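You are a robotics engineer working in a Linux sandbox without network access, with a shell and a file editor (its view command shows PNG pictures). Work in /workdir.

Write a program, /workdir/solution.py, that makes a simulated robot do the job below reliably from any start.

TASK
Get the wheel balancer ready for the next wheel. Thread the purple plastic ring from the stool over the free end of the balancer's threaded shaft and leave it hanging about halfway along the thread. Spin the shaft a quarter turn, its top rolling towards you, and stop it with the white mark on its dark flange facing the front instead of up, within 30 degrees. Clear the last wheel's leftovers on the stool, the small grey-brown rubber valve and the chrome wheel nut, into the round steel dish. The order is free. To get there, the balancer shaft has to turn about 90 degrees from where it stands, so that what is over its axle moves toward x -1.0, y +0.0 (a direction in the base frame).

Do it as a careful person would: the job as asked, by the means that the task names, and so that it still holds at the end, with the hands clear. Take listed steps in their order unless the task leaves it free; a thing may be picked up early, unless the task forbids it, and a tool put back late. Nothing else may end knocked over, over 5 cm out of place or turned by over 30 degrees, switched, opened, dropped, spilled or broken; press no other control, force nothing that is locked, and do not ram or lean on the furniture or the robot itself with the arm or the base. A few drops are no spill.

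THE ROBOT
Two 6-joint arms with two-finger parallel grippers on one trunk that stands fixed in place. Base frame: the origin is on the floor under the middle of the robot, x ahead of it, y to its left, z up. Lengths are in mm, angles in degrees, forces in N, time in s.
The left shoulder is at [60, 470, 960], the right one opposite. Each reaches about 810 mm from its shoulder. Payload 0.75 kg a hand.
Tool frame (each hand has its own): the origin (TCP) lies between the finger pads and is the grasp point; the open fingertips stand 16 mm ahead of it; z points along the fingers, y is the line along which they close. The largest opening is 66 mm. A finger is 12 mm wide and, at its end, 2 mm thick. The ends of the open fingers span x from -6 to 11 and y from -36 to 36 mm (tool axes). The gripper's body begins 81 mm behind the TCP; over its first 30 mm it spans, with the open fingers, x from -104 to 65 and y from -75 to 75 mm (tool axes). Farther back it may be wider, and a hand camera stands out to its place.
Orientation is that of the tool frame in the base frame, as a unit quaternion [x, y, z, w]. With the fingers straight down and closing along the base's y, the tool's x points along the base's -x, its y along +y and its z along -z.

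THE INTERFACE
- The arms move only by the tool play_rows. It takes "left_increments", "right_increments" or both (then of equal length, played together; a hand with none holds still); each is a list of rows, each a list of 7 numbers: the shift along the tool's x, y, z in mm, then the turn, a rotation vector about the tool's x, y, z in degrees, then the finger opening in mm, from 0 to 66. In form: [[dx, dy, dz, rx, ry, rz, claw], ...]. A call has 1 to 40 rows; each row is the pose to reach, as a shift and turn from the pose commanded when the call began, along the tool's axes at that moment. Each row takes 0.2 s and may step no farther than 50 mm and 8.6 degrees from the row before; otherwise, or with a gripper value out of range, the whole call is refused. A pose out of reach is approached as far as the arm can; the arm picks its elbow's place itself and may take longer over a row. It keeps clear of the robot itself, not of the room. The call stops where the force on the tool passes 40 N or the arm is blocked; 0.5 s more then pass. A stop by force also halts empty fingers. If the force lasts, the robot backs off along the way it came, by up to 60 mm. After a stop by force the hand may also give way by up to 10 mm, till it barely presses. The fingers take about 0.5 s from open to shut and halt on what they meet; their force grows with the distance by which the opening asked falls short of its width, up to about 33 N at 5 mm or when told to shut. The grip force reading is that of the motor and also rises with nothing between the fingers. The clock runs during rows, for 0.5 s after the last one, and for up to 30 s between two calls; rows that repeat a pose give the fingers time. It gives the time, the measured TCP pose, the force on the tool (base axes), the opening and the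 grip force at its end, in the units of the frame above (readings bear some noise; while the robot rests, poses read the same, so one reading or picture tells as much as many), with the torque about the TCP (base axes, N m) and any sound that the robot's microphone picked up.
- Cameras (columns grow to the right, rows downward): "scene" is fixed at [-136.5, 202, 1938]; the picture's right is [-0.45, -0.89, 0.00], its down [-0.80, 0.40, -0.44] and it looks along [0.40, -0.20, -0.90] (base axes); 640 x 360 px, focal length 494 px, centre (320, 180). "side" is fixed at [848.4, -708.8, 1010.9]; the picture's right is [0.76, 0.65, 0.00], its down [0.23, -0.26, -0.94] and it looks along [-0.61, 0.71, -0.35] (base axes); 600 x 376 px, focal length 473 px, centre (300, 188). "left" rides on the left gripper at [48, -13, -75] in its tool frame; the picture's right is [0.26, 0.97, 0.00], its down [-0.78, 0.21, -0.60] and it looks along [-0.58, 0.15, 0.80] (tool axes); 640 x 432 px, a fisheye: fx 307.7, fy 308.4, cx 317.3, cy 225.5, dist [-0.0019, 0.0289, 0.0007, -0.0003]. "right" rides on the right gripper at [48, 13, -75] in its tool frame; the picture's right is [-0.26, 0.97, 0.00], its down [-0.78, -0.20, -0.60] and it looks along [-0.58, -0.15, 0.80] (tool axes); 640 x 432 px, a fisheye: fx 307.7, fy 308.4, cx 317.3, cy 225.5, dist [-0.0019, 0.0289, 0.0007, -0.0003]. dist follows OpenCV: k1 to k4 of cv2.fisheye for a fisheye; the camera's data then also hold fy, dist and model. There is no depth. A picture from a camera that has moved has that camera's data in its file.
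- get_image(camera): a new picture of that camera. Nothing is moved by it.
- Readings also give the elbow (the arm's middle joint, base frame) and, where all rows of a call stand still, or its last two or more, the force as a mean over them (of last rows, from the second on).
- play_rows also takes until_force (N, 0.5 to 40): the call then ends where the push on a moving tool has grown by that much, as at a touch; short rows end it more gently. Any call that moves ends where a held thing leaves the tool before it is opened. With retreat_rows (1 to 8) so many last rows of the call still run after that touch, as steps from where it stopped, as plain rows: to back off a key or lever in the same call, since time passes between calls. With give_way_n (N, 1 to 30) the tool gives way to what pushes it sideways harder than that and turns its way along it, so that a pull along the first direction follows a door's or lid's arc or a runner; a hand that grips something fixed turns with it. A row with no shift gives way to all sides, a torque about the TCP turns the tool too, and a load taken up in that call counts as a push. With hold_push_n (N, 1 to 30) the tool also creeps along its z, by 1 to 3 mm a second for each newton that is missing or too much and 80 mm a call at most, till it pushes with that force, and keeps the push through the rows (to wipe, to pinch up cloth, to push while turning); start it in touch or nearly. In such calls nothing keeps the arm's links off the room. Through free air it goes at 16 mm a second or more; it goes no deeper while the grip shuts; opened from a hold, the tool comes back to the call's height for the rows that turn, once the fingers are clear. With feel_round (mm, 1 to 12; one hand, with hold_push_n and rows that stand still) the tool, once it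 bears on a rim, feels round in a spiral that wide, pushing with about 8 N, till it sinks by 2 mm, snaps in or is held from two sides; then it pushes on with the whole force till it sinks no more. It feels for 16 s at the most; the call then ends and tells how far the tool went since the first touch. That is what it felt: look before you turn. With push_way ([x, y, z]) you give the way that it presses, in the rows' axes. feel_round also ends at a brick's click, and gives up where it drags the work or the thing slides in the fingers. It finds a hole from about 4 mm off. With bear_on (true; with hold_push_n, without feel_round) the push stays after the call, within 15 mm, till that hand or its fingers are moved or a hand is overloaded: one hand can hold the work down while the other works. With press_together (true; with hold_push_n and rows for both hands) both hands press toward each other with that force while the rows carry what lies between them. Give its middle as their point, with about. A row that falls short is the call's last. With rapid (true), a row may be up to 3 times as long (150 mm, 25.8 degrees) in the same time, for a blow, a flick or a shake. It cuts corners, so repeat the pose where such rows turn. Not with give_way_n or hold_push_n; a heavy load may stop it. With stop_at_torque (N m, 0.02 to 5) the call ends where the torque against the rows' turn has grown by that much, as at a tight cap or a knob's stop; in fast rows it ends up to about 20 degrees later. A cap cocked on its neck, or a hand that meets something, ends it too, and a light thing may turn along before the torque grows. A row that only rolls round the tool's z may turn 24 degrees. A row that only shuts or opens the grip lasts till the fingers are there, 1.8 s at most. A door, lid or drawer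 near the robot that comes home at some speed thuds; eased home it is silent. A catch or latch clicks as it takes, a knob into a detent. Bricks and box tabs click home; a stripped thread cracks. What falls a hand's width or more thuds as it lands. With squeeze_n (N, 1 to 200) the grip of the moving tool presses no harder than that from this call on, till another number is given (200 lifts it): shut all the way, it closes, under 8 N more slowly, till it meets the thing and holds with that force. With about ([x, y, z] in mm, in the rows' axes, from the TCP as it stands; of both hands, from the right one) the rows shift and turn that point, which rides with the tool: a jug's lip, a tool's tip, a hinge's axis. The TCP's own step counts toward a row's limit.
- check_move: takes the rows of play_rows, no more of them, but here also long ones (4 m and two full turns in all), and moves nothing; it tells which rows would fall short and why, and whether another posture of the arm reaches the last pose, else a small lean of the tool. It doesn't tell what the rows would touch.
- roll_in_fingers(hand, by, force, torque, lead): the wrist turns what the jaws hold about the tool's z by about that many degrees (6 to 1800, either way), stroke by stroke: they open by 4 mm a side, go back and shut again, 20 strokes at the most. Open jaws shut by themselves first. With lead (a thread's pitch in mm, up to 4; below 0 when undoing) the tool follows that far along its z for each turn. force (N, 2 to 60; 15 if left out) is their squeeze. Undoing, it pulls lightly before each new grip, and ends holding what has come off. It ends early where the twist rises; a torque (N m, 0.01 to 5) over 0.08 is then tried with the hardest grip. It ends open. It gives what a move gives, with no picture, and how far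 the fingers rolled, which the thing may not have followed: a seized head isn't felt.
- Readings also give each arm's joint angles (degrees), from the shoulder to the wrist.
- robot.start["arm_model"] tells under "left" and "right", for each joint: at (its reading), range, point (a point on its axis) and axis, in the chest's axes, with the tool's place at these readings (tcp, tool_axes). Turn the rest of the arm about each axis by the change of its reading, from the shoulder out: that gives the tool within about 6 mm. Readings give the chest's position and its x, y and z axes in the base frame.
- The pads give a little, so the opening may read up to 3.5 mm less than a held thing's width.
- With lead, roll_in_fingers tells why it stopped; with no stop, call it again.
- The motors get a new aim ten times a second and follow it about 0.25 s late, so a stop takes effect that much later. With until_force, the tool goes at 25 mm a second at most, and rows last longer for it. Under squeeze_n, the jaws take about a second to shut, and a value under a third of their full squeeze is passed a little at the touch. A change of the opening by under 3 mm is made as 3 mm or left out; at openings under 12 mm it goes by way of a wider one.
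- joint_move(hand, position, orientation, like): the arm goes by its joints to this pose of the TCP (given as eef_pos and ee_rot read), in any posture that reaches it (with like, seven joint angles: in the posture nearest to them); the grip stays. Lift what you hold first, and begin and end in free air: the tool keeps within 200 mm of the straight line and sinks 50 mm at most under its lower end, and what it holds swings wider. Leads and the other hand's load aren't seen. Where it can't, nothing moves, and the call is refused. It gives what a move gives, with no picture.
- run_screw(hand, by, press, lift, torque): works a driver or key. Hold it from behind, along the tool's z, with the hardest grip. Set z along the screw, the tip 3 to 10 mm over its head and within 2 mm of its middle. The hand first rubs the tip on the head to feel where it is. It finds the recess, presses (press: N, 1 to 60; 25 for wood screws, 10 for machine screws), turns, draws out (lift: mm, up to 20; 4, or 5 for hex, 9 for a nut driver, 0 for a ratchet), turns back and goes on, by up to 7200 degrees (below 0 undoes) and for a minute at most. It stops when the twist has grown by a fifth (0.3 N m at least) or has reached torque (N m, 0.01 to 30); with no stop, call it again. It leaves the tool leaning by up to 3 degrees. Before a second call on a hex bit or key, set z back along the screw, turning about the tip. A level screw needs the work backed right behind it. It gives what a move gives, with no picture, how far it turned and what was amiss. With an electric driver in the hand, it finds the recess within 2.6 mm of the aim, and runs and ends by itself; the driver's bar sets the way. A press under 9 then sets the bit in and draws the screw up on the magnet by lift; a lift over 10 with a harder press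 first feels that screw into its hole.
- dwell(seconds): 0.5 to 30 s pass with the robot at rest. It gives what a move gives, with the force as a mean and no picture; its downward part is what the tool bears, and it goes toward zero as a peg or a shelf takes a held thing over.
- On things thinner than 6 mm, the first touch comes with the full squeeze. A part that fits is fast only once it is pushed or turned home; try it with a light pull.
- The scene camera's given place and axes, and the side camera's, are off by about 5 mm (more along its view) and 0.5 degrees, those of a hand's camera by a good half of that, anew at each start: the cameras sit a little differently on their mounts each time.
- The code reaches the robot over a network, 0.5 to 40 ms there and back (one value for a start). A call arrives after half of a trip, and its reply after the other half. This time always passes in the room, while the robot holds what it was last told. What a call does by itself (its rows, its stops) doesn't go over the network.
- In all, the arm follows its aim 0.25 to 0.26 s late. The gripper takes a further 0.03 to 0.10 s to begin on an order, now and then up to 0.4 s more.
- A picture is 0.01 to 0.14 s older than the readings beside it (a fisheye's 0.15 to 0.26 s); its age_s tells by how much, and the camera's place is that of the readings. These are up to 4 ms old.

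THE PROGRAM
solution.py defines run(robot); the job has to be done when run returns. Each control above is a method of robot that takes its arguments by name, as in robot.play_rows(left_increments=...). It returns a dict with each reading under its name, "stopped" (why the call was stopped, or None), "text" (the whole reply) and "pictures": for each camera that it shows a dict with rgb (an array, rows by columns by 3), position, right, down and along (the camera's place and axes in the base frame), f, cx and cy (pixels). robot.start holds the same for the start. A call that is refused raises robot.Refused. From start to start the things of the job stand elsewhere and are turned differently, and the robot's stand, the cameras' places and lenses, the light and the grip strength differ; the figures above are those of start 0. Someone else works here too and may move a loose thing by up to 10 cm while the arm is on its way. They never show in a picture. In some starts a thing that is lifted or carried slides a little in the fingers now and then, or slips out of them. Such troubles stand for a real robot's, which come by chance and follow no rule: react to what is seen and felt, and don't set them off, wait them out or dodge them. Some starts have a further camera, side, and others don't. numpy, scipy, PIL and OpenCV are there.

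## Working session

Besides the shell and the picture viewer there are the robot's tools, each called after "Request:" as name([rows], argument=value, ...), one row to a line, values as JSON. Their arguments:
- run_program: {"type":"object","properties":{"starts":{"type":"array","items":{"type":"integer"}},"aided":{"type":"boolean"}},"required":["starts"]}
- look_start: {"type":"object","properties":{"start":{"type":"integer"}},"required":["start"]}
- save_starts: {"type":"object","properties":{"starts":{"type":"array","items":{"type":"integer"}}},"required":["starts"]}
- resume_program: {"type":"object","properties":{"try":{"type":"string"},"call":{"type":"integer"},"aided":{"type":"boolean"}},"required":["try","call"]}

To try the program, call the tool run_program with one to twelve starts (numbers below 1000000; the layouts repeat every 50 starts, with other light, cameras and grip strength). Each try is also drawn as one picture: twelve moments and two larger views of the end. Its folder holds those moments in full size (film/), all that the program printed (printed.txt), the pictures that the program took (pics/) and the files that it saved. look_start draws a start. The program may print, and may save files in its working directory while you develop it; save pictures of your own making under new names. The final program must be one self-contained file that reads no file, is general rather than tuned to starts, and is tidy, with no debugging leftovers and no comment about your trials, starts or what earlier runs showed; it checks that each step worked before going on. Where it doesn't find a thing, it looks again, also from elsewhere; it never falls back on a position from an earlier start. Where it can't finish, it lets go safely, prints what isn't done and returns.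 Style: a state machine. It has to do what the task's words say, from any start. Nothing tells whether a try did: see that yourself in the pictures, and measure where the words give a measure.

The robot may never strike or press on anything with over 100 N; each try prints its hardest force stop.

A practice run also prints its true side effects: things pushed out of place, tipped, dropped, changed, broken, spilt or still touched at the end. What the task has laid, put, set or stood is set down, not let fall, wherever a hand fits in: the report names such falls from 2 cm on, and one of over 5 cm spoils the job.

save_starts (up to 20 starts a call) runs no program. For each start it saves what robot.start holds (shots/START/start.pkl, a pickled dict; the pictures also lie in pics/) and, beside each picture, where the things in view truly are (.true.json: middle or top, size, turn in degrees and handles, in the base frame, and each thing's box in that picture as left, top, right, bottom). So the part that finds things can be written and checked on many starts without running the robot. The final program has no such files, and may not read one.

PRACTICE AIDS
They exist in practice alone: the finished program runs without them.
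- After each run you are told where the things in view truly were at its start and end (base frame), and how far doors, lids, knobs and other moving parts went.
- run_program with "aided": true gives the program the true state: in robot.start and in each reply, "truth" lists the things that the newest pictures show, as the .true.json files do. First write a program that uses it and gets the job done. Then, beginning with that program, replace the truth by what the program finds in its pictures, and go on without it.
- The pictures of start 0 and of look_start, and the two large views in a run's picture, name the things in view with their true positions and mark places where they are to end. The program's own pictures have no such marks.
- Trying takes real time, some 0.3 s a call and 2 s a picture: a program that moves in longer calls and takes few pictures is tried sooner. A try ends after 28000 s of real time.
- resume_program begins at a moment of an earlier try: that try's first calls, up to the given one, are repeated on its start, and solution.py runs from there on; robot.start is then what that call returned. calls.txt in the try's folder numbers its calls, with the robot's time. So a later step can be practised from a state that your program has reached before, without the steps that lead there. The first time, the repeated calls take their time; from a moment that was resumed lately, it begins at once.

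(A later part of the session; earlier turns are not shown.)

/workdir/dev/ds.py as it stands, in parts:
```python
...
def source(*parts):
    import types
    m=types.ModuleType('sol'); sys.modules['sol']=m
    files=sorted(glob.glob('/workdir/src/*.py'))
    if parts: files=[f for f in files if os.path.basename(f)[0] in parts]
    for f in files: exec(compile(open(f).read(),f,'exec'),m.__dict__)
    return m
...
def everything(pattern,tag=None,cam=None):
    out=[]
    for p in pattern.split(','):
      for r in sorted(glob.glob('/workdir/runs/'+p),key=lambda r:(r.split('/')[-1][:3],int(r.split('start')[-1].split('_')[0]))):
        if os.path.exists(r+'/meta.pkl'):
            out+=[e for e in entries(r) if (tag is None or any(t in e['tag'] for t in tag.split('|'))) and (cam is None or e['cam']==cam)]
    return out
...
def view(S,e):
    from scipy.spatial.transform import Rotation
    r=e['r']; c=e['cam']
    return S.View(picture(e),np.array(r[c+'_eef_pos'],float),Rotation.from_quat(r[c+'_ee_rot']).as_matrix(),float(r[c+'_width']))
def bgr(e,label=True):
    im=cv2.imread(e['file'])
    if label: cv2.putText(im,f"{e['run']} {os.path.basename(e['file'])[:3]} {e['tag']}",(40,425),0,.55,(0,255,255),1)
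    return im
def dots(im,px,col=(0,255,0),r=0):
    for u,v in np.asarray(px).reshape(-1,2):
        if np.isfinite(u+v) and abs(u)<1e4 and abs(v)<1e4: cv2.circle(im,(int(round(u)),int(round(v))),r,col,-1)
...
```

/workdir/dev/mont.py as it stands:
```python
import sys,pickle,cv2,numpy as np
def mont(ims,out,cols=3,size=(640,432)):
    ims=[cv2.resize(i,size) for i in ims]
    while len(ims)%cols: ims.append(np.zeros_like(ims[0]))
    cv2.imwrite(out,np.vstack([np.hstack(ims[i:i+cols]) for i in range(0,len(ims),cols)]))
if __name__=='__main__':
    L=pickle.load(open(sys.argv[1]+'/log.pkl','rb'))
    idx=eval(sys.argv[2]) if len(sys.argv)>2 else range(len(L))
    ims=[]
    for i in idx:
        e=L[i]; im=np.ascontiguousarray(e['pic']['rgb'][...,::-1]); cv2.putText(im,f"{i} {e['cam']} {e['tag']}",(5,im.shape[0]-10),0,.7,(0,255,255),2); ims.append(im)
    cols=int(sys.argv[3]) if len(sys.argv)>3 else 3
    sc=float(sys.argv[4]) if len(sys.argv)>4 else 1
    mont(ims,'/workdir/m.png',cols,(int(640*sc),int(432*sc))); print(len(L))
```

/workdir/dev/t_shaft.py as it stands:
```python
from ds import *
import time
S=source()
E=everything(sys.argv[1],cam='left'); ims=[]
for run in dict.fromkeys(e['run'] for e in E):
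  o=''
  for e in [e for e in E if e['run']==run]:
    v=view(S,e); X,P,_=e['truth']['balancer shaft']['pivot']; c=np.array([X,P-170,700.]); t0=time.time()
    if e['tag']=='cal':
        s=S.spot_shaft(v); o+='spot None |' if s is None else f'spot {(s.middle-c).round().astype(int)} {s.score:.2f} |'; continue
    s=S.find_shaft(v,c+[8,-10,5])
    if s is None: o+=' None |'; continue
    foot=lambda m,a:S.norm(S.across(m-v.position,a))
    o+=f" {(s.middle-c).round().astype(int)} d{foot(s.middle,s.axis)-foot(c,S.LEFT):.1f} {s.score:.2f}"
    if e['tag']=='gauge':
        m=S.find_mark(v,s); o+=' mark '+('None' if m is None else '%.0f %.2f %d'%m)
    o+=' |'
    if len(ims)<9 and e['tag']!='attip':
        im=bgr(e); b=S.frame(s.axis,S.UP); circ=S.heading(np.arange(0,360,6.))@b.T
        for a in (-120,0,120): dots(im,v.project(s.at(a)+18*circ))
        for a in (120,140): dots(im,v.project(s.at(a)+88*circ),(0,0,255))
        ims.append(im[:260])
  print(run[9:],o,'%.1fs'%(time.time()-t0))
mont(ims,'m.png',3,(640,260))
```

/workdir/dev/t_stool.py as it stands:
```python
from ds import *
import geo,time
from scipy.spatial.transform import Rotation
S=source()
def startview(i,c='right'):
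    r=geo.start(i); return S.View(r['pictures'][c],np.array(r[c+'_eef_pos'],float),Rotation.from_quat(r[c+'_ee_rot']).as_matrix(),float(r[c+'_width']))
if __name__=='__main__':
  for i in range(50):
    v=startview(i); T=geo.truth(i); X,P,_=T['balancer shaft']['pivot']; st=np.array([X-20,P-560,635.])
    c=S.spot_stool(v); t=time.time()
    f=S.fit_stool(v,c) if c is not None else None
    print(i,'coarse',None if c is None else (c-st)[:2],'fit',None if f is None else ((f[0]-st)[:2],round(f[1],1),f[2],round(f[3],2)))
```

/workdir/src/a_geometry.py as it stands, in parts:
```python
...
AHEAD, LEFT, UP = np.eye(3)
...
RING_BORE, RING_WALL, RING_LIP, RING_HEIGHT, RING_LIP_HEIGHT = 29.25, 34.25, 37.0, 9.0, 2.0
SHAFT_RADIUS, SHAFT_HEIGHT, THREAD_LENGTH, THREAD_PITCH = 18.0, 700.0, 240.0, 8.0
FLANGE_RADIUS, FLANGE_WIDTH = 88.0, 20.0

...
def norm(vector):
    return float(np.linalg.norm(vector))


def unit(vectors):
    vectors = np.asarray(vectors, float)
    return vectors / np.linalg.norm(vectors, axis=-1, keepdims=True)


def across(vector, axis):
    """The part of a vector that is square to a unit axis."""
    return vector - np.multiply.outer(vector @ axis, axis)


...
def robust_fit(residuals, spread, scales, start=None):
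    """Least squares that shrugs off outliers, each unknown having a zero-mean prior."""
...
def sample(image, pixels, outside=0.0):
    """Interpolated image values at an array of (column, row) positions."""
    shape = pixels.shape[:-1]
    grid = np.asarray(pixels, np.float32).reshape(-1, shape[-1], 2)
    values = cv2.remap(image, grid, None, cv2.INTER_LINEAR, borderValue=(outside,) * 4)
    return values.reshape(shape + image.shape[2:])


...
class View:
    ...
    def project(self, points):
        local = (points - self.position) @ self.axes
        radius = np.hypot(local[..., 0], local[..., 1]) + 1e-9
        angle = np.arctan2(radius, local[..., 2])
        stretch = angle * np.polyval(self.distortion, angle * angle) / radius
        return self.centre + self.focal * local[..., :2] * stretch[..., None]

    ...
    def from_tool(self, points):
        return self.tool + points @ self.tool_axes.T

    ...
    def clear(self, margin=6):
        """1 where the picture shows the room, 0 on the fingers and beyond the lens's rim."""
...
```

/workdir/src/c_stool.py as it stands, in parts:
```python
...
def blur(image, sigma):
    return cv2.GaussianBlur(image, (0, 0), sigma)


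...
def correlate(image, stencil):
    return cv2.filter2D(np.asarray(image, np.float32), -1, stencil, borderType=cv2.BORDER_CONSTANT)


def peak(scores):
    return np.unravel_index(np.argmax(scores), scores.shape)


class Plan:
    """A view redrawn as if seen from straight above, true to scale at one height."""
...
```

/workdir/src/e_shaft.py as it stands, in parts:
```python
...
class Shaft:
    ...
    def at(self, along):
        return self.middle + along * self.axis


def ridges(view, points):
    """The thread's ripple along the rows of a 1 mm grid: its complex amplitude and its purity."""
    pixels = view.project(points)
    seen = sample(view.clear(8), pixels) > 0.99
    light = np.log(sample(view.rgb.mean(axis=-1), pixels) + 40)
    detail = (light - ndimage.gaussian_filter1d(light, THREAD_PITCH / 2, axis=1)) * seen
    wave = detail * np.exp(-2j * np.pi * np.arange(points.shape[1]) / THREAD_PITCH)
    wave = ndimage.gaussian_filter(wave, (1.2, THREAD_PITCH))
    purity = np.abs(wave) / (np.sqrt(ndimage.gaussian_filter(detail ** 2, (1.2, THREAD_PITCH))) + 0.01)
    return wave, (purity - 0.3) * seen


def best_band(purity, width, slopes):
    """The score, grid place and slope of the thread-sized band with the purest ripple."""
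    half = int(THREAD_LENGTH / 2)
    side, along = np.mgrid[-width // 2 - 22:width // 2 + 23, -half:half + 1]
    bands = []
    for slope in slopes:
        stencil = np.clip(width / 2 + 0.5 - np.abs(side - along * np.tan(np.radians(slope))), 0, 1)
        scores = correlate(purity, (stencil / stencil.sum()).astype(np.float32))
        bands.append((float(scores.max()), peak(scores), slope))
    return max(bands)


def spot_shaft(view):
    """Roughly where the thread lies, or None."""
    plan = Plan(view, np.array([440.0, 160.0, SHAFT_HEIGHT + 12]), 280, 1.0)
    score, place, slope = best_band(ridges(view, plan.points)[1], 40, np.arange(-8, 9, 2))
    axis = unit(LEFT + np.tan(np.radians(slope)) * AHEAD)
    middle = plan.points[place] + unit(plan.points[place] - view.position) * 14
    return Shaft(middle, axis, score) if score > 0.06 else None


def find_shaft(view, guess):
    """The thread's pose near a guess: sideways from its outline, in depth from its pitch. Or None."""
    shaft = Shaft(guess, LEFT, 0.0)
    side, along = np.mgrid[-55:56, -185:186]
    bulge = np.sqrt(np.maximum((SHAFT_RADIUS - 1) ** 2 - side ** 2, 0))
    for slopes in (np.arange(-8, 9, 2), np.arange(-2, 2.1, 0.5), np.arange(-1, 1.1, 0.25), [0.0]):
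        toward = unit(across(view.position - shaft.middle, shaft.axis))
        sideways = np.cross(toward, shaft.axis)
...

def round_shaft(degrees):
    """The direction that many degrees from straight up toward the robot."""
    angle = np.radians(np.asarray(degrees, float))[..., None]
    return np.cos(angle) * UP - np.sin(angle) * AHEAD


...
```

View /workdir/m.png

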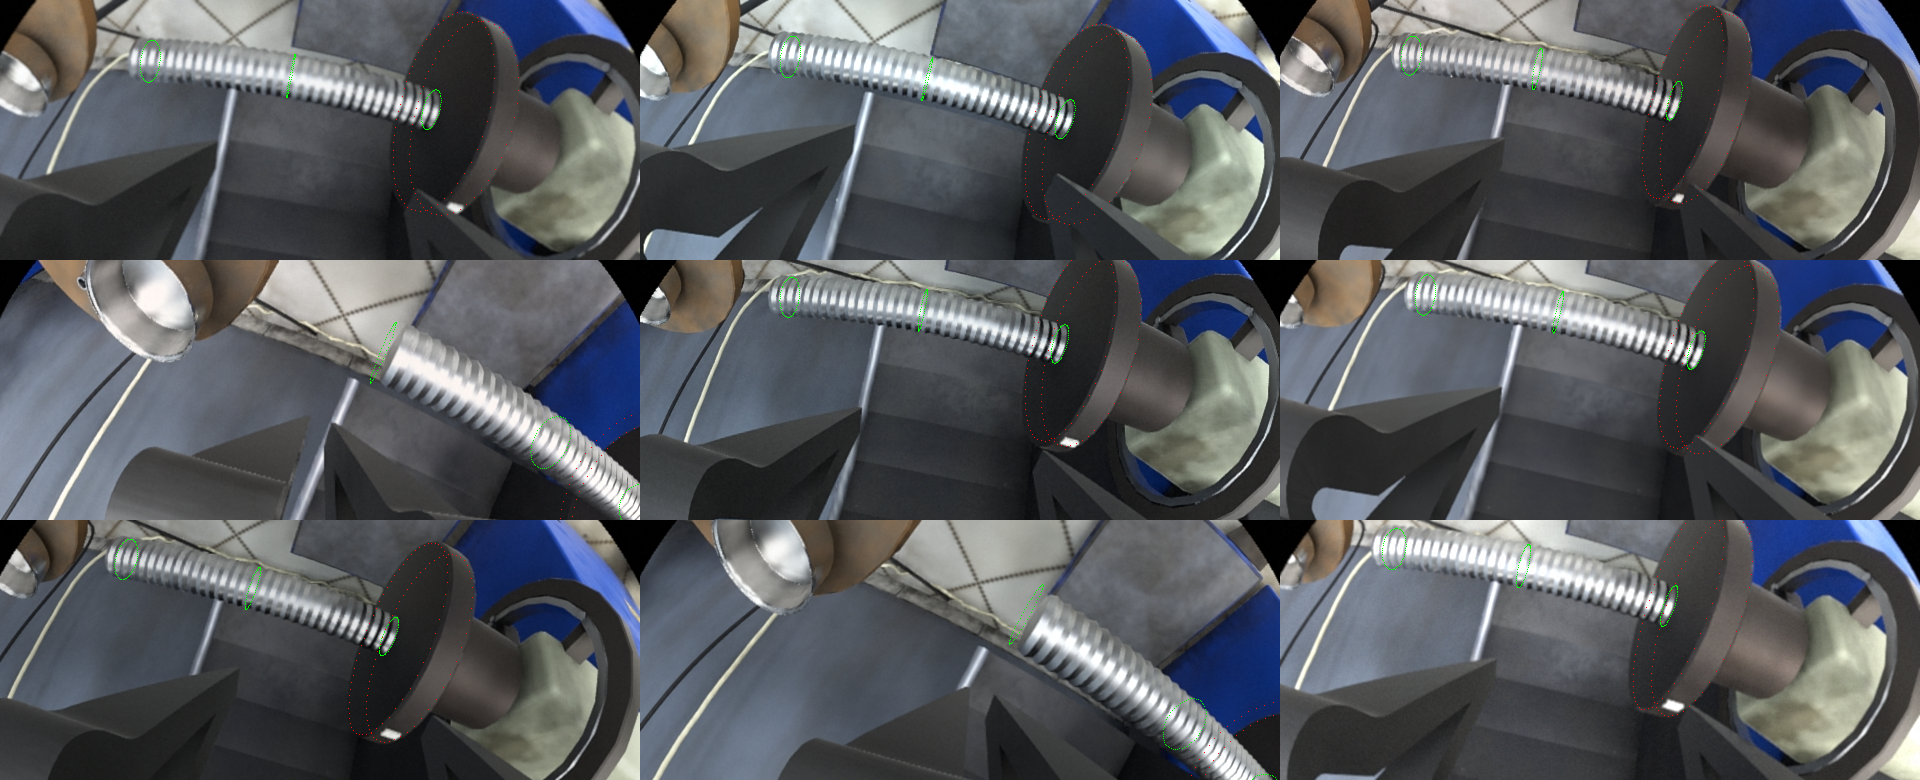

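```bash
cd /workdir; python3 - <<'EOF'
s=open('src/e_shaft.py').read()
i=s.index('def ridges'); j=s.index('def round_shaft')
s=s[:i]+'''def ridges(view, points):
    """The thread's ripple along the rows of a 1 mm grid: its phase, and how pure it is."""
    pixels = view.project(points)
    seen = sample(view.clear(8), pixels) > 0.99
    light = np.log(sample(view.rgb.mean(axis=-1), pixels) + 40)
    light = ndimage.gaussian_filter1d(light, THREAD_PITCH / 8, axis=1)
    detail = (light - ndimage.gaussian_filter1d(light, THREAD_PITCH / 3, axis=1)) * seen
    wave = detail * np.exp(-2j * np.pi * np.arange(points.shape[1]) / THREAD_PITCH)
    wave = ndimage.gaussian_filter(wave, (1.2, THREAD_PITCH))
    purity = np.abs(wave) / (np.sqrt(ndimage.gaussian_filter(detail ** 2, (1.2, THREAD_PITCH))) + 0.005)
    return wave / (np.abs(wave) + 1e-9), (purity - 0.3) * seen


def best_band(purity, width, slopes):
    """The score, grid place and slope of the thread-sized band with the purest ripple."""
    half = int(THREAD_LENGTH / 2)
    side, along = np.mgrid[-width // 2 - 22:width // 2 + 23, -half:half + 1]
    bands = []
    for slope in slopes:
        stencil = np.clip(width / 2 + 0.5 - np.abs(side - along * np.tan(np.radians(slope))), 0, 1)
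        scores = correlate(purity, (stencil / stencil.sum()).astype(np.float32))
        bands.append((float(scores.max()), peak(scores), np.tan(np.radians(slope))))
    return max(bands)


def spot_shaft(view):
    """Roughly where the middle of the thread lies, or None."""
    plan = Plan(view, np.array([440.0, 160.0, SHAFT_HEIGHT + 12]), 280, 1.0)
    score, place, _ = best_band(ridges(view, plan.points)[1], 40, np.arange(-8, 9, 2))
    return plan.points[place] + 14 * unit(plan.points[place] - view.position) if score > 0.06 else None


def find_shaft(view, guess):
    """The thread's pose near a guess: sideways from its outline, in depth from its pitch. Or None."""
    shaft = Shaft(guess, LEFT, 0.0)
    side, along = np.mgrid[-55:56, -190:191]
    bulge = np.sqrt(np.maximum((SHAFT_RADIUS - 1) ** 2 - side ** 2, 0))
    lag = int(3 * THREAD_PITCH)
    for slopes in (np.arange(-8, 9, 2), np.arange(-2, 2.1, 0.5), np.arange(-1, 1.1, 0.25), [0.0]):
        offset = view.position - shaft.middle
        distance, toward = norm(across(offset, shaft.axis)), unit(across(offset, shaft.axis))
        sideways = np.cross(toward, shaft.axis)
        points = shaft.at(along[..., None]) + side[..., None] * sideways + bulge[..., None] * toward
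        phase, purity = ridges(view, points)
        score, place, slope = best_band(purity, 2 * int(SHAFT_RADIUS), slopes)
        if score < 0.03:
            return None
        inside = (np.abs(side - side[place] - slope * (along - along[place])) < 14)
        phase = phase * np.maximum(purity, 0) * inside * (np.abs(along - along[place]) < THREAD_LENGTH / 2)
        drifts = np.sum(phase[:, lag:] * np.conj(phase[:, :-lag]), axis=0)
        from_foot = along[0, lag:] - lag / 2 - offset @ shaft.axis
        excess = np.angle(drifts) * THREAD_PITCH / (2 * np.pi * lag) * (distance - SHAFT_RADIUS)
        weights = np.abs(drifts) / np.abs(drifts).max()
        depth, dip = robust_fit(lambda x: weights * (excess - x[0] - 2 * np.radians(x[1]) * from_foot),
                                [10, 0.7], (distance / 25,))
        middle = shaft.at(along[place]) + side[place] * sideways
        scale = 1 + (depth + np.radians(dip) * (along[place] - offset @ shaft.axis)) / distance
        shaft = Shaft(view.position + scale * (middle - view.position),
                      unit(shaft.axis + slope * sideways - np.radians(dip) * toward), score)
    return shaft if shaft.score > 0.08 else None


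'''+s[j:]
open('src/e_shaft.py','w').write(s)
s=open('dev/t_shaft.py').read()
s=s.replace("f'spot {(s.middle-c).round().astype(int)} {s.score:.2f} |'","f'spot {(s-c).round().astype(int)}|'")
s=s.replace("{s.score:.2f}\"","{s.score:.2f} {np.degrees(s.axis[[0,2]]).round()}\"; R.setdefault(e['tag'],[]).append(np.r_[s.middle-c,foot(s.middle,s.axis)-foot(c,S.LEFT)])").replace("ims=[]","ims=[]; R={}")
s+="for k,v in R.items(): print(k,np.mean(v,0),np.std(v,0))\n"
open('dev/t_shaft.py','w').write(s)
EOF
sed -i 's/= 18.0, 700.0, 240.0, 8.0/= 18.0, 700.0, 250.0, 8.0/' src/a_geometry.py; python3 dev/t_shaft.py '008*,009*'
```

```text
0 spot [0 0 0]| [-10  -6   4] d-9.4 0.20 [-2. -3.] mark -7 1.08 5 | None | None | 0.0s
1 spot [6 6 0]| [-6 -9  6] d-7.9 0.21 [ 0. -1.] mark 11 0.19 -5 | [-10 -18   0] d-8.9 0.10 [-1. -2.] | None | 0.0s
2 spot [ 1 18  0]| [8 4 3] d3.0 0.20 [-1. -1.] mark -7 1.38 -4 | [-1 -8 -1] d1.3 0.12 [-3. -2.] | None | 0.0s
3 spot [-10 -15  -1]| [-6 18 -8] d1.3 0.22 [-3. -2.] mark -14 1.30 5 | [-1 -2 -8] d3.4 0.13 [-2. -3.] | None | 0.0s
4 spot [-12 -11  -1]| [-9 16 -5] d-2.8 0.22 [-1. -0.] mark -8 0.37 16 | [-9 -2 -3] d-3.9 0.11 [-1. -2.] | None | 0.0s
5 spot [18 18  0]| [1 2 9] d-5.6 0.22 [3. 3.] mark -6 1.36 -2 | [ 5 -4 10] d-4.2 0.18 [3. 3.] | None | 0.0s
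6 spot [  2 -14  -1]| [-15  -7   1] d-8.7 0.20 [ 2. -1.] mark -9 1.23 2 | None | None | 0.0s
7 spot [28 13  0]| [  6 -16  12] d-2.5 0.23 [7. 4.] mark -5 1.32 4 | [ 15 -16  16] d-3.3 0.17 [6. 5.] | None | 0.0s
8 spot [ 3 -9 -1]| [-7 11 -3] d-2.1 0.20 [4. 2.] mark -9 1.27 -2 | [10 -2  4] d-0.0 0.16 [5. 2.] | None | 0.0s
9 spot [-1  3  0]| [-1  9  3] d-3.3 0.17 [-1. -1.] mark -10 0.61 -8 | None | None | 0.0s
10 spot [ 7 17  0]| [ 6 13  6] d-0.9 0.24 [-1.  1.] mark 37 0.15 -6 | [-2 -1  7] d-4.7 0.10 [-1.  0.] | None | 0.0s
11 spot [-4 -3 -1]| [ -9 -11   0] d-4.8 0.23 [-0. -3.] mark -8 1.41 3 | [ -8 -19  -7] d-3.5 0.15 [-1. -3.] | None | 0.0s
12 spot [2 7 0]| [-3  1  8] d-7.4 0.23 [-3. -3.] mark -6 1.15 -4 | [-11  -7  -2] d-7.5 0.13 [-3. -4.] | None | 0.0s
13 spot [13 19  0]| [6 1 7] d0.2 0.21 [2. 1.] mark -4 1.42 -3 | [ 4 -9  5] d-1.3 0.10 [1. 1.] | None | 0.0s
gauge [-2.9  1.8  3.  -3.6] [ 6.9 10.2  5.4  3.7]
overtip [-0.7 -7.8  1.8 -3. ] [8.2 6.5 6.9 3.5]
```

View /workdir/m.png

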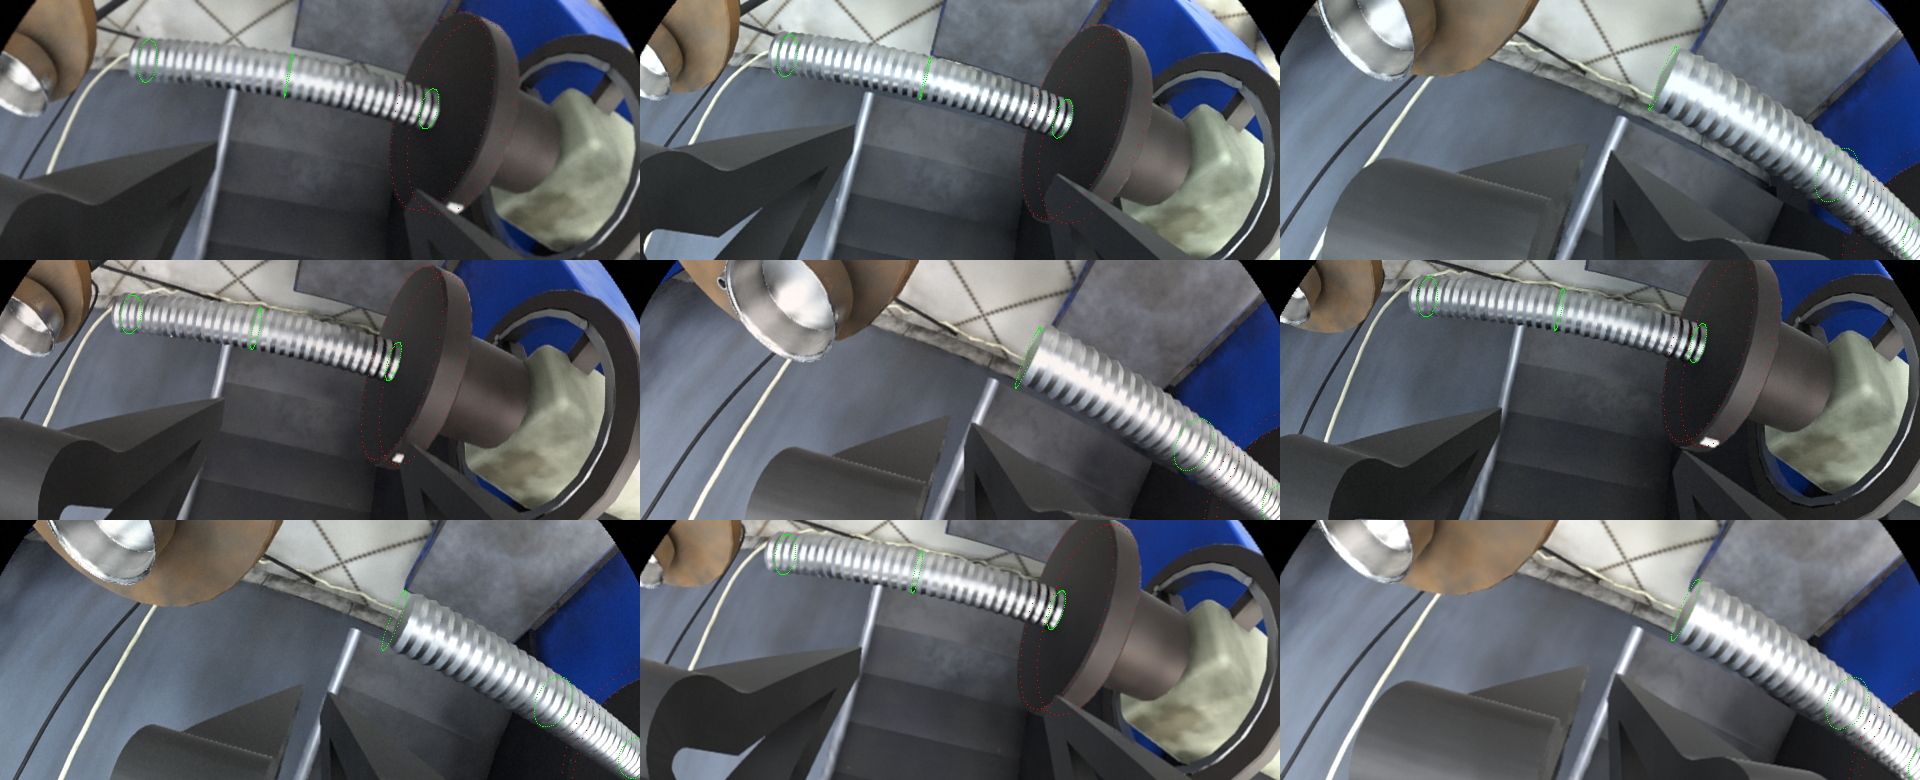

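```bash
cd /workdir; ls src; sed -i 's/= 18.0, 700.0, 250.0, 8.0/= 18.0, 700.0, 250.0, 8.1/; s/FLANGE_WIDTH = 88.0, 20.0/FLANGE_WIDTH = 90.0, 20.0/' src/a_geometry.py; python3 dev/t_shaft.py '008*,009*' | cut -c1-90
```

```text
a_geometry.py
b_arm.py
c_stool.py
d_ring.py
e_shaft.py
0 spot [ 0 -1 -1]| [-8 -5  2] d-6.4 0.21 [-2. -3.] mark -5 1.10 4 | None | None | 0.0s
1 spot [6 6 0]| [-5 -9  3] d-5.0 0.22 [ 1. -1.] mark 12 0.20 -5 | [ -8 -19   0] d-8.3 0.09
2 spot [ 1 18  0]| [10  3  0] d6.0 0.21 [-2. -1.] mark -8 1.37 -3 | [ 0 -9 -3] d3.1 0.13 [
3 spot [-10 -15  -1]| [ -4  19 -10] d4.5 0.23 [-3. -2.] mark -12 1.37 5 | [ 0 -1 -9] d5.5 
4 spot [-12 -11  -1]| [-7 15 -8] d0.2 0.23 [-1. -0.] mark -7 0.37 16 | [-8 -2 -4] d-2.0 0.
5 spot [18 17  0]| [4 2 8] d-2.5 0.23 [3. 3.] mark -3 1.39 3 | [ 6 -2  9] d-2.5 0.18 [3. 3
6 spot [  2 -14  -1]| [-13  -7  -2] d-5.7 0.20 [ 2. -1.] mark -7 1.24 3 | [ -1 -15   0] d-
7 spot [28 13  0]| [  8 -17  10] d0.5 0.24 [7. 4.] mark -2 1.36 4 | [ 17 -14  14] d-1.4 0.
8 spot [ 3 -9 -1]| [-5 10 -6] d0.9 0.21 [4. 2.] mark -5 1.27 -3 | [11  0  2] d1.8 0.17 [5.
9 spot [0 2 0]| [1 8 1] d-0.3 0.17 [-1. -1.] mark -8 0.61 -8 | None | None | 0.0s
10 spot [ 7 16  0]| [ 8 13  3] d2.3 0.24 [-1.  2.] mark 39 0.15 -4 | [0 0 6] d-3.1 0.10 [-
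11 spot [-4 -3 -1]| [ -7 -12  -2] d-1.8 0.24 [-0. -3.] mark -7 1.40 4 | [ -7 -19  -9] d-1.
12 spot [2 6 0]| [-1  1  6] d-4.5 0.24 [-2. -3.] mark -6 1.28 -4 | [-9 -8 -2] d-6.9 0.12 [
13 spot [13 18  0]| [9 1 4] d3.3 0.21 [2. 1.] mark -3 1.42 -2 | [ 6 -8  3] d0.7 0.11 [1. 1
gauge [-0.8  1.6  0.8 -0.6] [ 7.  10.3  5.5  3.7]
overtip [ 0.6 -8.2  0.7 -1.8] [7.7 6.8 6.6 4. ]
```

```bash
cd /workdir; cat > dev/t_finger.py <<'EOF'
from ds import *
from scipy.optimize import least_squares
S=source()
def wedge(opening,side,P):
    tip_b,tip_f,tip_t,b,f,t,gap=P
    return np.array([[x,side*(opening/2+gap+y),z] for z,xs,th in((16,(tip_b,tip_f),tip_t),(-12,(b,f),t)) for x in xs for y in (0,th)])
def contour(v,P,shift):
    out=[]
    for side in(-1,1):
        W=wedge(v.opening,side,P); px=v.project(v.from_tool(W-shift)); h=cv2.convexHull(px.astype(np.float32),returnPoints=False)[:,0]
        for a,b in zip(h,np.roll(h,-1)):
            L=np.linalg.norm(px[a]-px[b])
            if min(a,b)>=4 or L<9: continue
            d=(px[b]-px[a])/L; n=np.array([d[1],-d[0]])
            if n@(px[a]-px.mean(0))<0: n=-n
            for t in np.arange(3,L-3,3)/L: out.append((side,a,b,t,*n))
    return np.array(out)
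def pts(v,C,P,shift):
    W={s:wedge(v.opening,s,P) for s in(-1,1)}
    A=np.where(C[:,:1]>0,W[1][C[:,1].astype(int)],W[-1][C[:,1].astype(int)]); B=np.where(C[:,:1]>0,W[1][C[:,2].astype(int)],W[-1][C[:,2].astype(int)])
    return v.project(v.from_tool(A+(B-A)*C[:,3:4]-shift))
def edges(v,px,n,reach):
    o=np.arange(-reach,reach+.1,.5); L=S.sample(np.log(S.blur(v.rgb.max(-1),1.0)+20),px[:,None]+o[:,None]*n[:,None])
    g=np.gradient(L,axis=1)*2; k=g.argmax(1); ok=(g.max(1)>.07)&(k>0)&(k<len(o)-1)
    Lin=S.sample(S.blur(v.rgb.max(-1),1.0),px[:,None]+o[:,None]*n[:,None]); g2=np.gradient(Lin,axis=1)
    w=np.maximum(g2,0)**2*(np.abs(np.arange(len(o))-k[:,None])<=5)+1e-9
    return px+((w*o).sum(1)/w.sum(1))[:,None]*n,ok
E=[e for e in everything('008*,009*') if e['cam']=='right' or e['tag']=='cal']
V=[view(S,e) for e in E]; keys=list(dict.fromkeys((e['run'],e['cam']) for e in E)); K=[keys.index((e['run'],e['cam'])) for e in E]
P=np.array([-5,6,2,-8,14.5,8.5,0.]); sh=np.zeros((len(keys),3))
for reach,sc in((14,3),(7,1.5),(4,.7),(3,.5)):
    D=[]
    for v,k in zip(V,K):
        C=contour(v,P,sh[k]); ed,ok=edges(v,pts(v,C,P,sh[k]),C[:,4:],reach); D.append((C[ok],ed[ok]))
    def res(x):
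        P_,s_=x[:7],x[7:].reshape(-1,3)
        return np.concatenate([((pts(v,C,P_,s_[k])-ed)*C[:,4:]).sum(1) for v,k,(C,ed) in zip(V,K,D) if len(C)]+[s_.ravel()*.3,s_.mean(0)*100*[1,0,1]])
    r=least_squares(res,np.r_[P,sh.ravel()],loss='cauchy',f_scale=sc,max_nfev=8); P,sh=r.x[:7],r.x[7:].reshape(-1,3)
    print(reach,P.round(2).tolist(),np.median(np.abs(r.fun)),len(r.fun)/len(V))
for c in('right','left'):
    s=sh[[k[1]==c for k in keys]]; print(c,s.mean(0),s.std(0)); print(s.T)
ims=[]
for i in (0,1,8,30,44,61):
    v=V[i]; im=cv2.resize(bgr(E[i]),None,fx=2,fy=2); C=contour(v,P,sh[K[i]]); dots(im,pts(v,C,P,sh[K[i]])*2+.5,(0,0,255),1); ims.append(im[200:600,300:1000])
mont(ims,'m.png',3,(560,320))
EOF
python3 dev/t_finger.py
```

```text
14 [-3.17, 7.36, 1.09, -7.53, 13.57, 11.69, 1.06] 0.9516485397135974 74.33064516129032
7 [-2.5, 7.63, 1.04, -6.83, 13.57, 12.46, 0.69] 0.636551275811182 78.39516129032258
4 [-2.68, 7.36, 1.28, -7.03, 13.18, 13.11, 0.55] 0.5181076308177919 74.48387096774194
3 [-2.57, 7.45, 1.38, -7.04, 13.18, 13.33, 0.5] 0.4522916149664369 72.75
right [-0.4  1.4 -2.8] [1.9 1.1 2. ]
[[ 0.6 -0.6 -3.3 -1.1 -1.  -1.7 -3.8 -0.3  3.9  0.4  0.6 -0.6  1.8 -0.3]
 [ 3.   1.3  2.1  1.9  1.6 -0.4  1.5 -0.6  2.4  0.1  1.5  0.3  3.2  2.3]
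 [-3.1 -2.4 -1.  -1.8 -0.7  1.4 -2.1 -2.4 -5.4 -4.9 -2.2 -5.8 -4.2 -4.7]]
left [-0.2  0.5 -0.7] [1.9 1.9 2.7]
[[-1.1 -2.4  0.6 -0.2 -3.3  1.8 -0.1 -0.5 -3.   3.1  1.5  1.2  1.5 -2.6]
 [ 1.1  1.3  0.7  0.3  1.5 -3.4  2.7  2.5 -1.   2.   0.8  2.7 -1.5 -3. ]
 [ 3.2 -1.8 -5.2  2.4 -1.4  0.2 -0.8 -0.6  2.6 -1.9  2.  -4.2  1.2 -5.3]]
```

View /workdir/m.png

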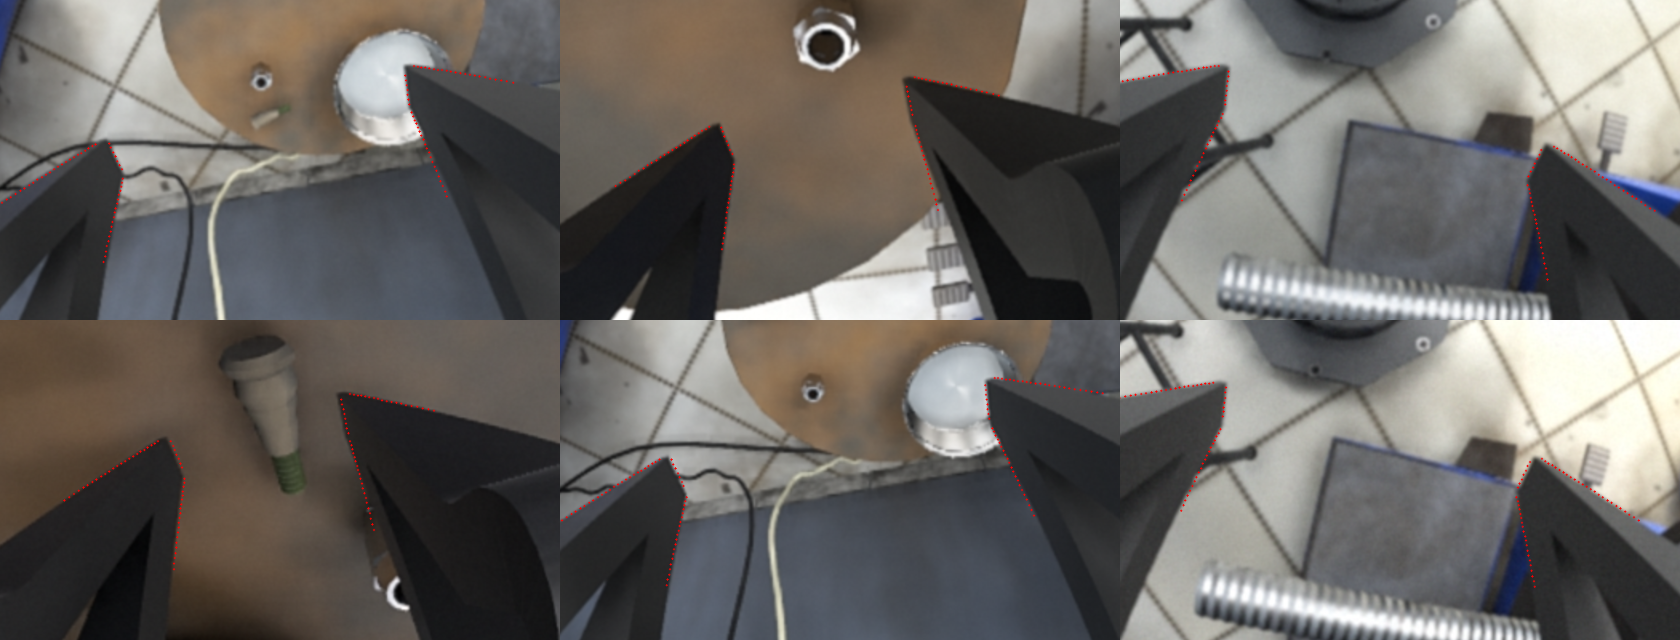

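```bash
cd /workdir; cat > dev/t_finger2.py <<'EOF'
src=open('/workdir/dev/t_finger.py').read(); exec(src[:src.index('E=[e for')])
P=np.array([-2.6,7.4,1.4,-7,13.2,13.3,0.5])
def fit(v):
    x=np.zeros(3)
    for reach,sc in((16,3),(6,1.2),(3,.6)):
        C=contour(v,P,x); ed,ok=edges(v,pts(v,C,P,x),C[:,4:],reach)
        if ok.sum()<20: return x*np.nan,0
        f=lambda x:((pts(v,C,P,x)-ed)*C[:,4:]).sum(1)[ok]
        x=S.robust_fit(f,[3,3,3],(sc,),x)
    good=np.zeros(len(C),bool); good[ok]=np.abs(f(x))<1
    return x,min(good[C[:,0]==s].mean() for s in(-1,1))
E=everything('008*,009*'); rows=[]
for run in dict.fromkeys(e['run'] for e in E):
    o=''
    for e in E:
        if e['run']==run and e['tag'] not in('overtip','attip'):
            v=view(S,e); x,q=fit(v); o+=f"{e['cam'][0]}{v.opening:.0f}:{x[2]:.1f}({q*10:.0f}) "; rows.append((e['cam']=='right',round(v.opening/2)*2,*x,q))
    if int(run[9:])<6: print(run[9:],o)
rows=np.array(rows)
for c in(1,0):
  for w in np.unique(rows[:,1]):
    r=rows[(rows[:,0]==c)&(rows[:,1]==w)&(rows[:,5]>.5)]
    if len(r): print(c,w,len(r),r[:,2:5].mean(0),r[:,2:5].std(0))
import geo
from t_stool import startview
for c in('right','left'):
    r=np.array([np.r_[fit(startview(i,c))] for i in range(50)]); r=r[r[:,3]>.5]; print(c,len(r),r.mean(0),r.std(0))
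EOF
python3 dev/t_finger2.py
```

```text
0 r66:-3.5(6) r40:-3.5(6) r40:-3.5(6) r36:-3.6(7) r36:-3.5(6) r26:-4.0(7) r26:-4.3(10) r18:-5.2(8) l66:3.3(4) l66:-5.3(1) 
1 r66:-7.0(4) r40:-0.8(5) r36:-2.2(3) r36:-2.8(3) r26:-2.3(6) r26:-2.2(5) r18:-0.6(7) l66:2.3(2) l66:-3.1(1) 
2 r66:-0.9(6) r40:-1.9(4) r40:-1.9(4) r36:4.1(2) r36:9.1(3) r26:-2.4(7) r26:-2.4(8) r18:-2.4(8) l66:-5.1(7) l66:2.8(2) 
3 r66:-2.1(4) r40:-0.2(5) r40:-1.4(5) r36:0.4(5) r36:-1.6(6) r26:4.2(3) r26:1.5(3) r18:-0.3(9) l66:-5.4(4) l66:5.3(2) 
4 r66:-2.4(3) r40:-0.6(6) r40:-0.4(6) r36:-0.7(6) r36:-0.0(6) r26:-2.5(5) r26:-0.0(5) r18:0.7(7) l66:0.2(2) l66:-2.2(1) 
5 r66:1.7(6) r40:1.4(7) r40:1.0(7) r36:0.9(7) r36:1.1(7) r26:-0.2(6) r26:-0.8(6) r18:0.8(8) l66:2.2(1) l66:3.8(1) 
1 18.0 14 [-0.4  1.5 -2.5] [1.8 1.2 2. ]
1 26.0 13 [-0.8  1.8 -3. ] [2.  1.  1.5]
1 36.0 19 [-0.3  1.2 -2.5] [1.  1.3 2.1]
1 40.0 18 [-0.1  1.2 -2.6] [1.8 1.2 2.2]
1 66.0 6 [-0.1  1.2 -2.1] [2.3 1.4 2.2]
0 66.0 6 [-0.9  0.4 -2.7] [1.2 2.7 1.8]
right 30 [ 0.3  0.7 -2.3  0.6] [1.8 1.4 2.9 0.1]
left 0 [nan nan nan nan] [nan nan nan nan]/workdir/dev/t_finger2.py:27: RuntimeWarning: Mean of empty slice.
  r=np.array([np.r_[fit(startview(i,c))] for i in range(50)]); r=r[r[:,3]>.5]; print(c,len(r),r.mean(0),r.std(0))
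numpy/_core/_methods.py:136: RuntimeWarning: invalid value encountered in divide
  ret = um.true_divide(
numpy/_core/_methods.py:222: RuntimeWarning: Degrees of freedom <= 0 for slice
  ret = _var(a, axis=axis, dtype=dtype, out=out, ddof=ddof,
numpy/_core/_methods.py:180: RuntimeWarning: invalid value encountered in divide
  arrmean = um.true_divide(arrmean, div, out=arrmean,
numpy/_core/_methods.py:211: RuntimeWarning: invalid value encountered in divide
  ret = um.true_divide(
```

```bash
cd /workdir; python3 - <<'EOF'
s=open('dev/t_finger.py').read()
s=s.replace("""    tip_b,tip_f,tip_t,b,f,t,gap=P
    return np.array([[x,side*(opening/2+gap+y),z] for z,xs,th in((16,(tip_b,tip_f),tip_t),(-12,(b,f),t)) for x in xs for y in (0,th)])""",
"""    tip_b,tip_f,tip_t,b,f,t,gap,gap2,f2,tf2=P
    Q=np.array([[tip_b,gap,18.5],[tip_b+2,tip_t,18.5],[tip_f,gap,18.5],[tf2,tip_t,18.5],[b,gap2,-8],[b+4,t,-8],[f,gap2,-8],[f2,t,-8]])
    return (Q+[0,opening/2,0])*[1,side,1]""")
s=s.replace("P=np.array([-5,6,2,-8,14.5,8.5,0.])","P=np.array([-2.6,7.4,2,-7,13.2,12,.5,.5,13,7.4]); P0=P.copy()").replace("x[:7],x[7:]","x[:10],x[10:]").replace("r.x[:7],r.x[7:]","r.x[:10],r.x[10:]")
s=s.replace("[s_.ravel()*.3,s_.mean(0)*100*[1,0,1]]","[s_.ravel()*.1,(P_-P0)*.1,np.tile(s_.mean(0)*.5*[1,0,0],400)]").replace("((14,3),(7,1.5),(4,.7),(3,.5))","((14,3),(7,1.5),(4,.7),(3,.5),(3,.4))")
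s=s.replace("(0,1,8,30,44,61)","(0,8,17,26,35,44)")
open('dev/t_finger.py','w').write(s)
EOF
python3 dev/t_finger.py | tail -9
```

```text
3 [-1.05, 6.93, 1.49, -10.72, 13.59, 14.15, -0.05, 2.65, 13.82, 8.9] 0.3054564710998198 94.08870967741936
right [0.3 1.4 1.4] [1.8 1.1 1.9]
[[ 1.4 -0.1 -2.7 -0.3 -0.1 -1.  -3.1  0.4  4.4  1.2  1.3  0.   2.4  0.4]
 [ 3.   1.1  2.1  2.   1.7 -0.5  1.6 -0.6  2.2  0.1  1.5  0.2  3.1  2.2]
 [ 0.6  2.4  3.5  2.1  3.   5.6  1.6  1.8 -0.7 -1.   1.9 -1.3  0.2 -0.5]]
left [-0.3  0.   4.5] [ 3.   2.5 10. ]
[[-0.3 -1.6  1.1 -9.7 -0.7  1.7  0.6  0.  -0.1  3.7  2.1 -0.5  1.9 -2.8]
 [ 1.2  0.1  0.6 -4.8  3.1 -2.2  2.7  2.3 -3.5  1.9  0.7  2.9 -1.6 -3.3]
 [ 7.2 -2.7 -0.3 38.5 -5.5 -0.1  3.5  4.1  1.5  2.6  6.3 -0.3  5.8  1.8]]
```

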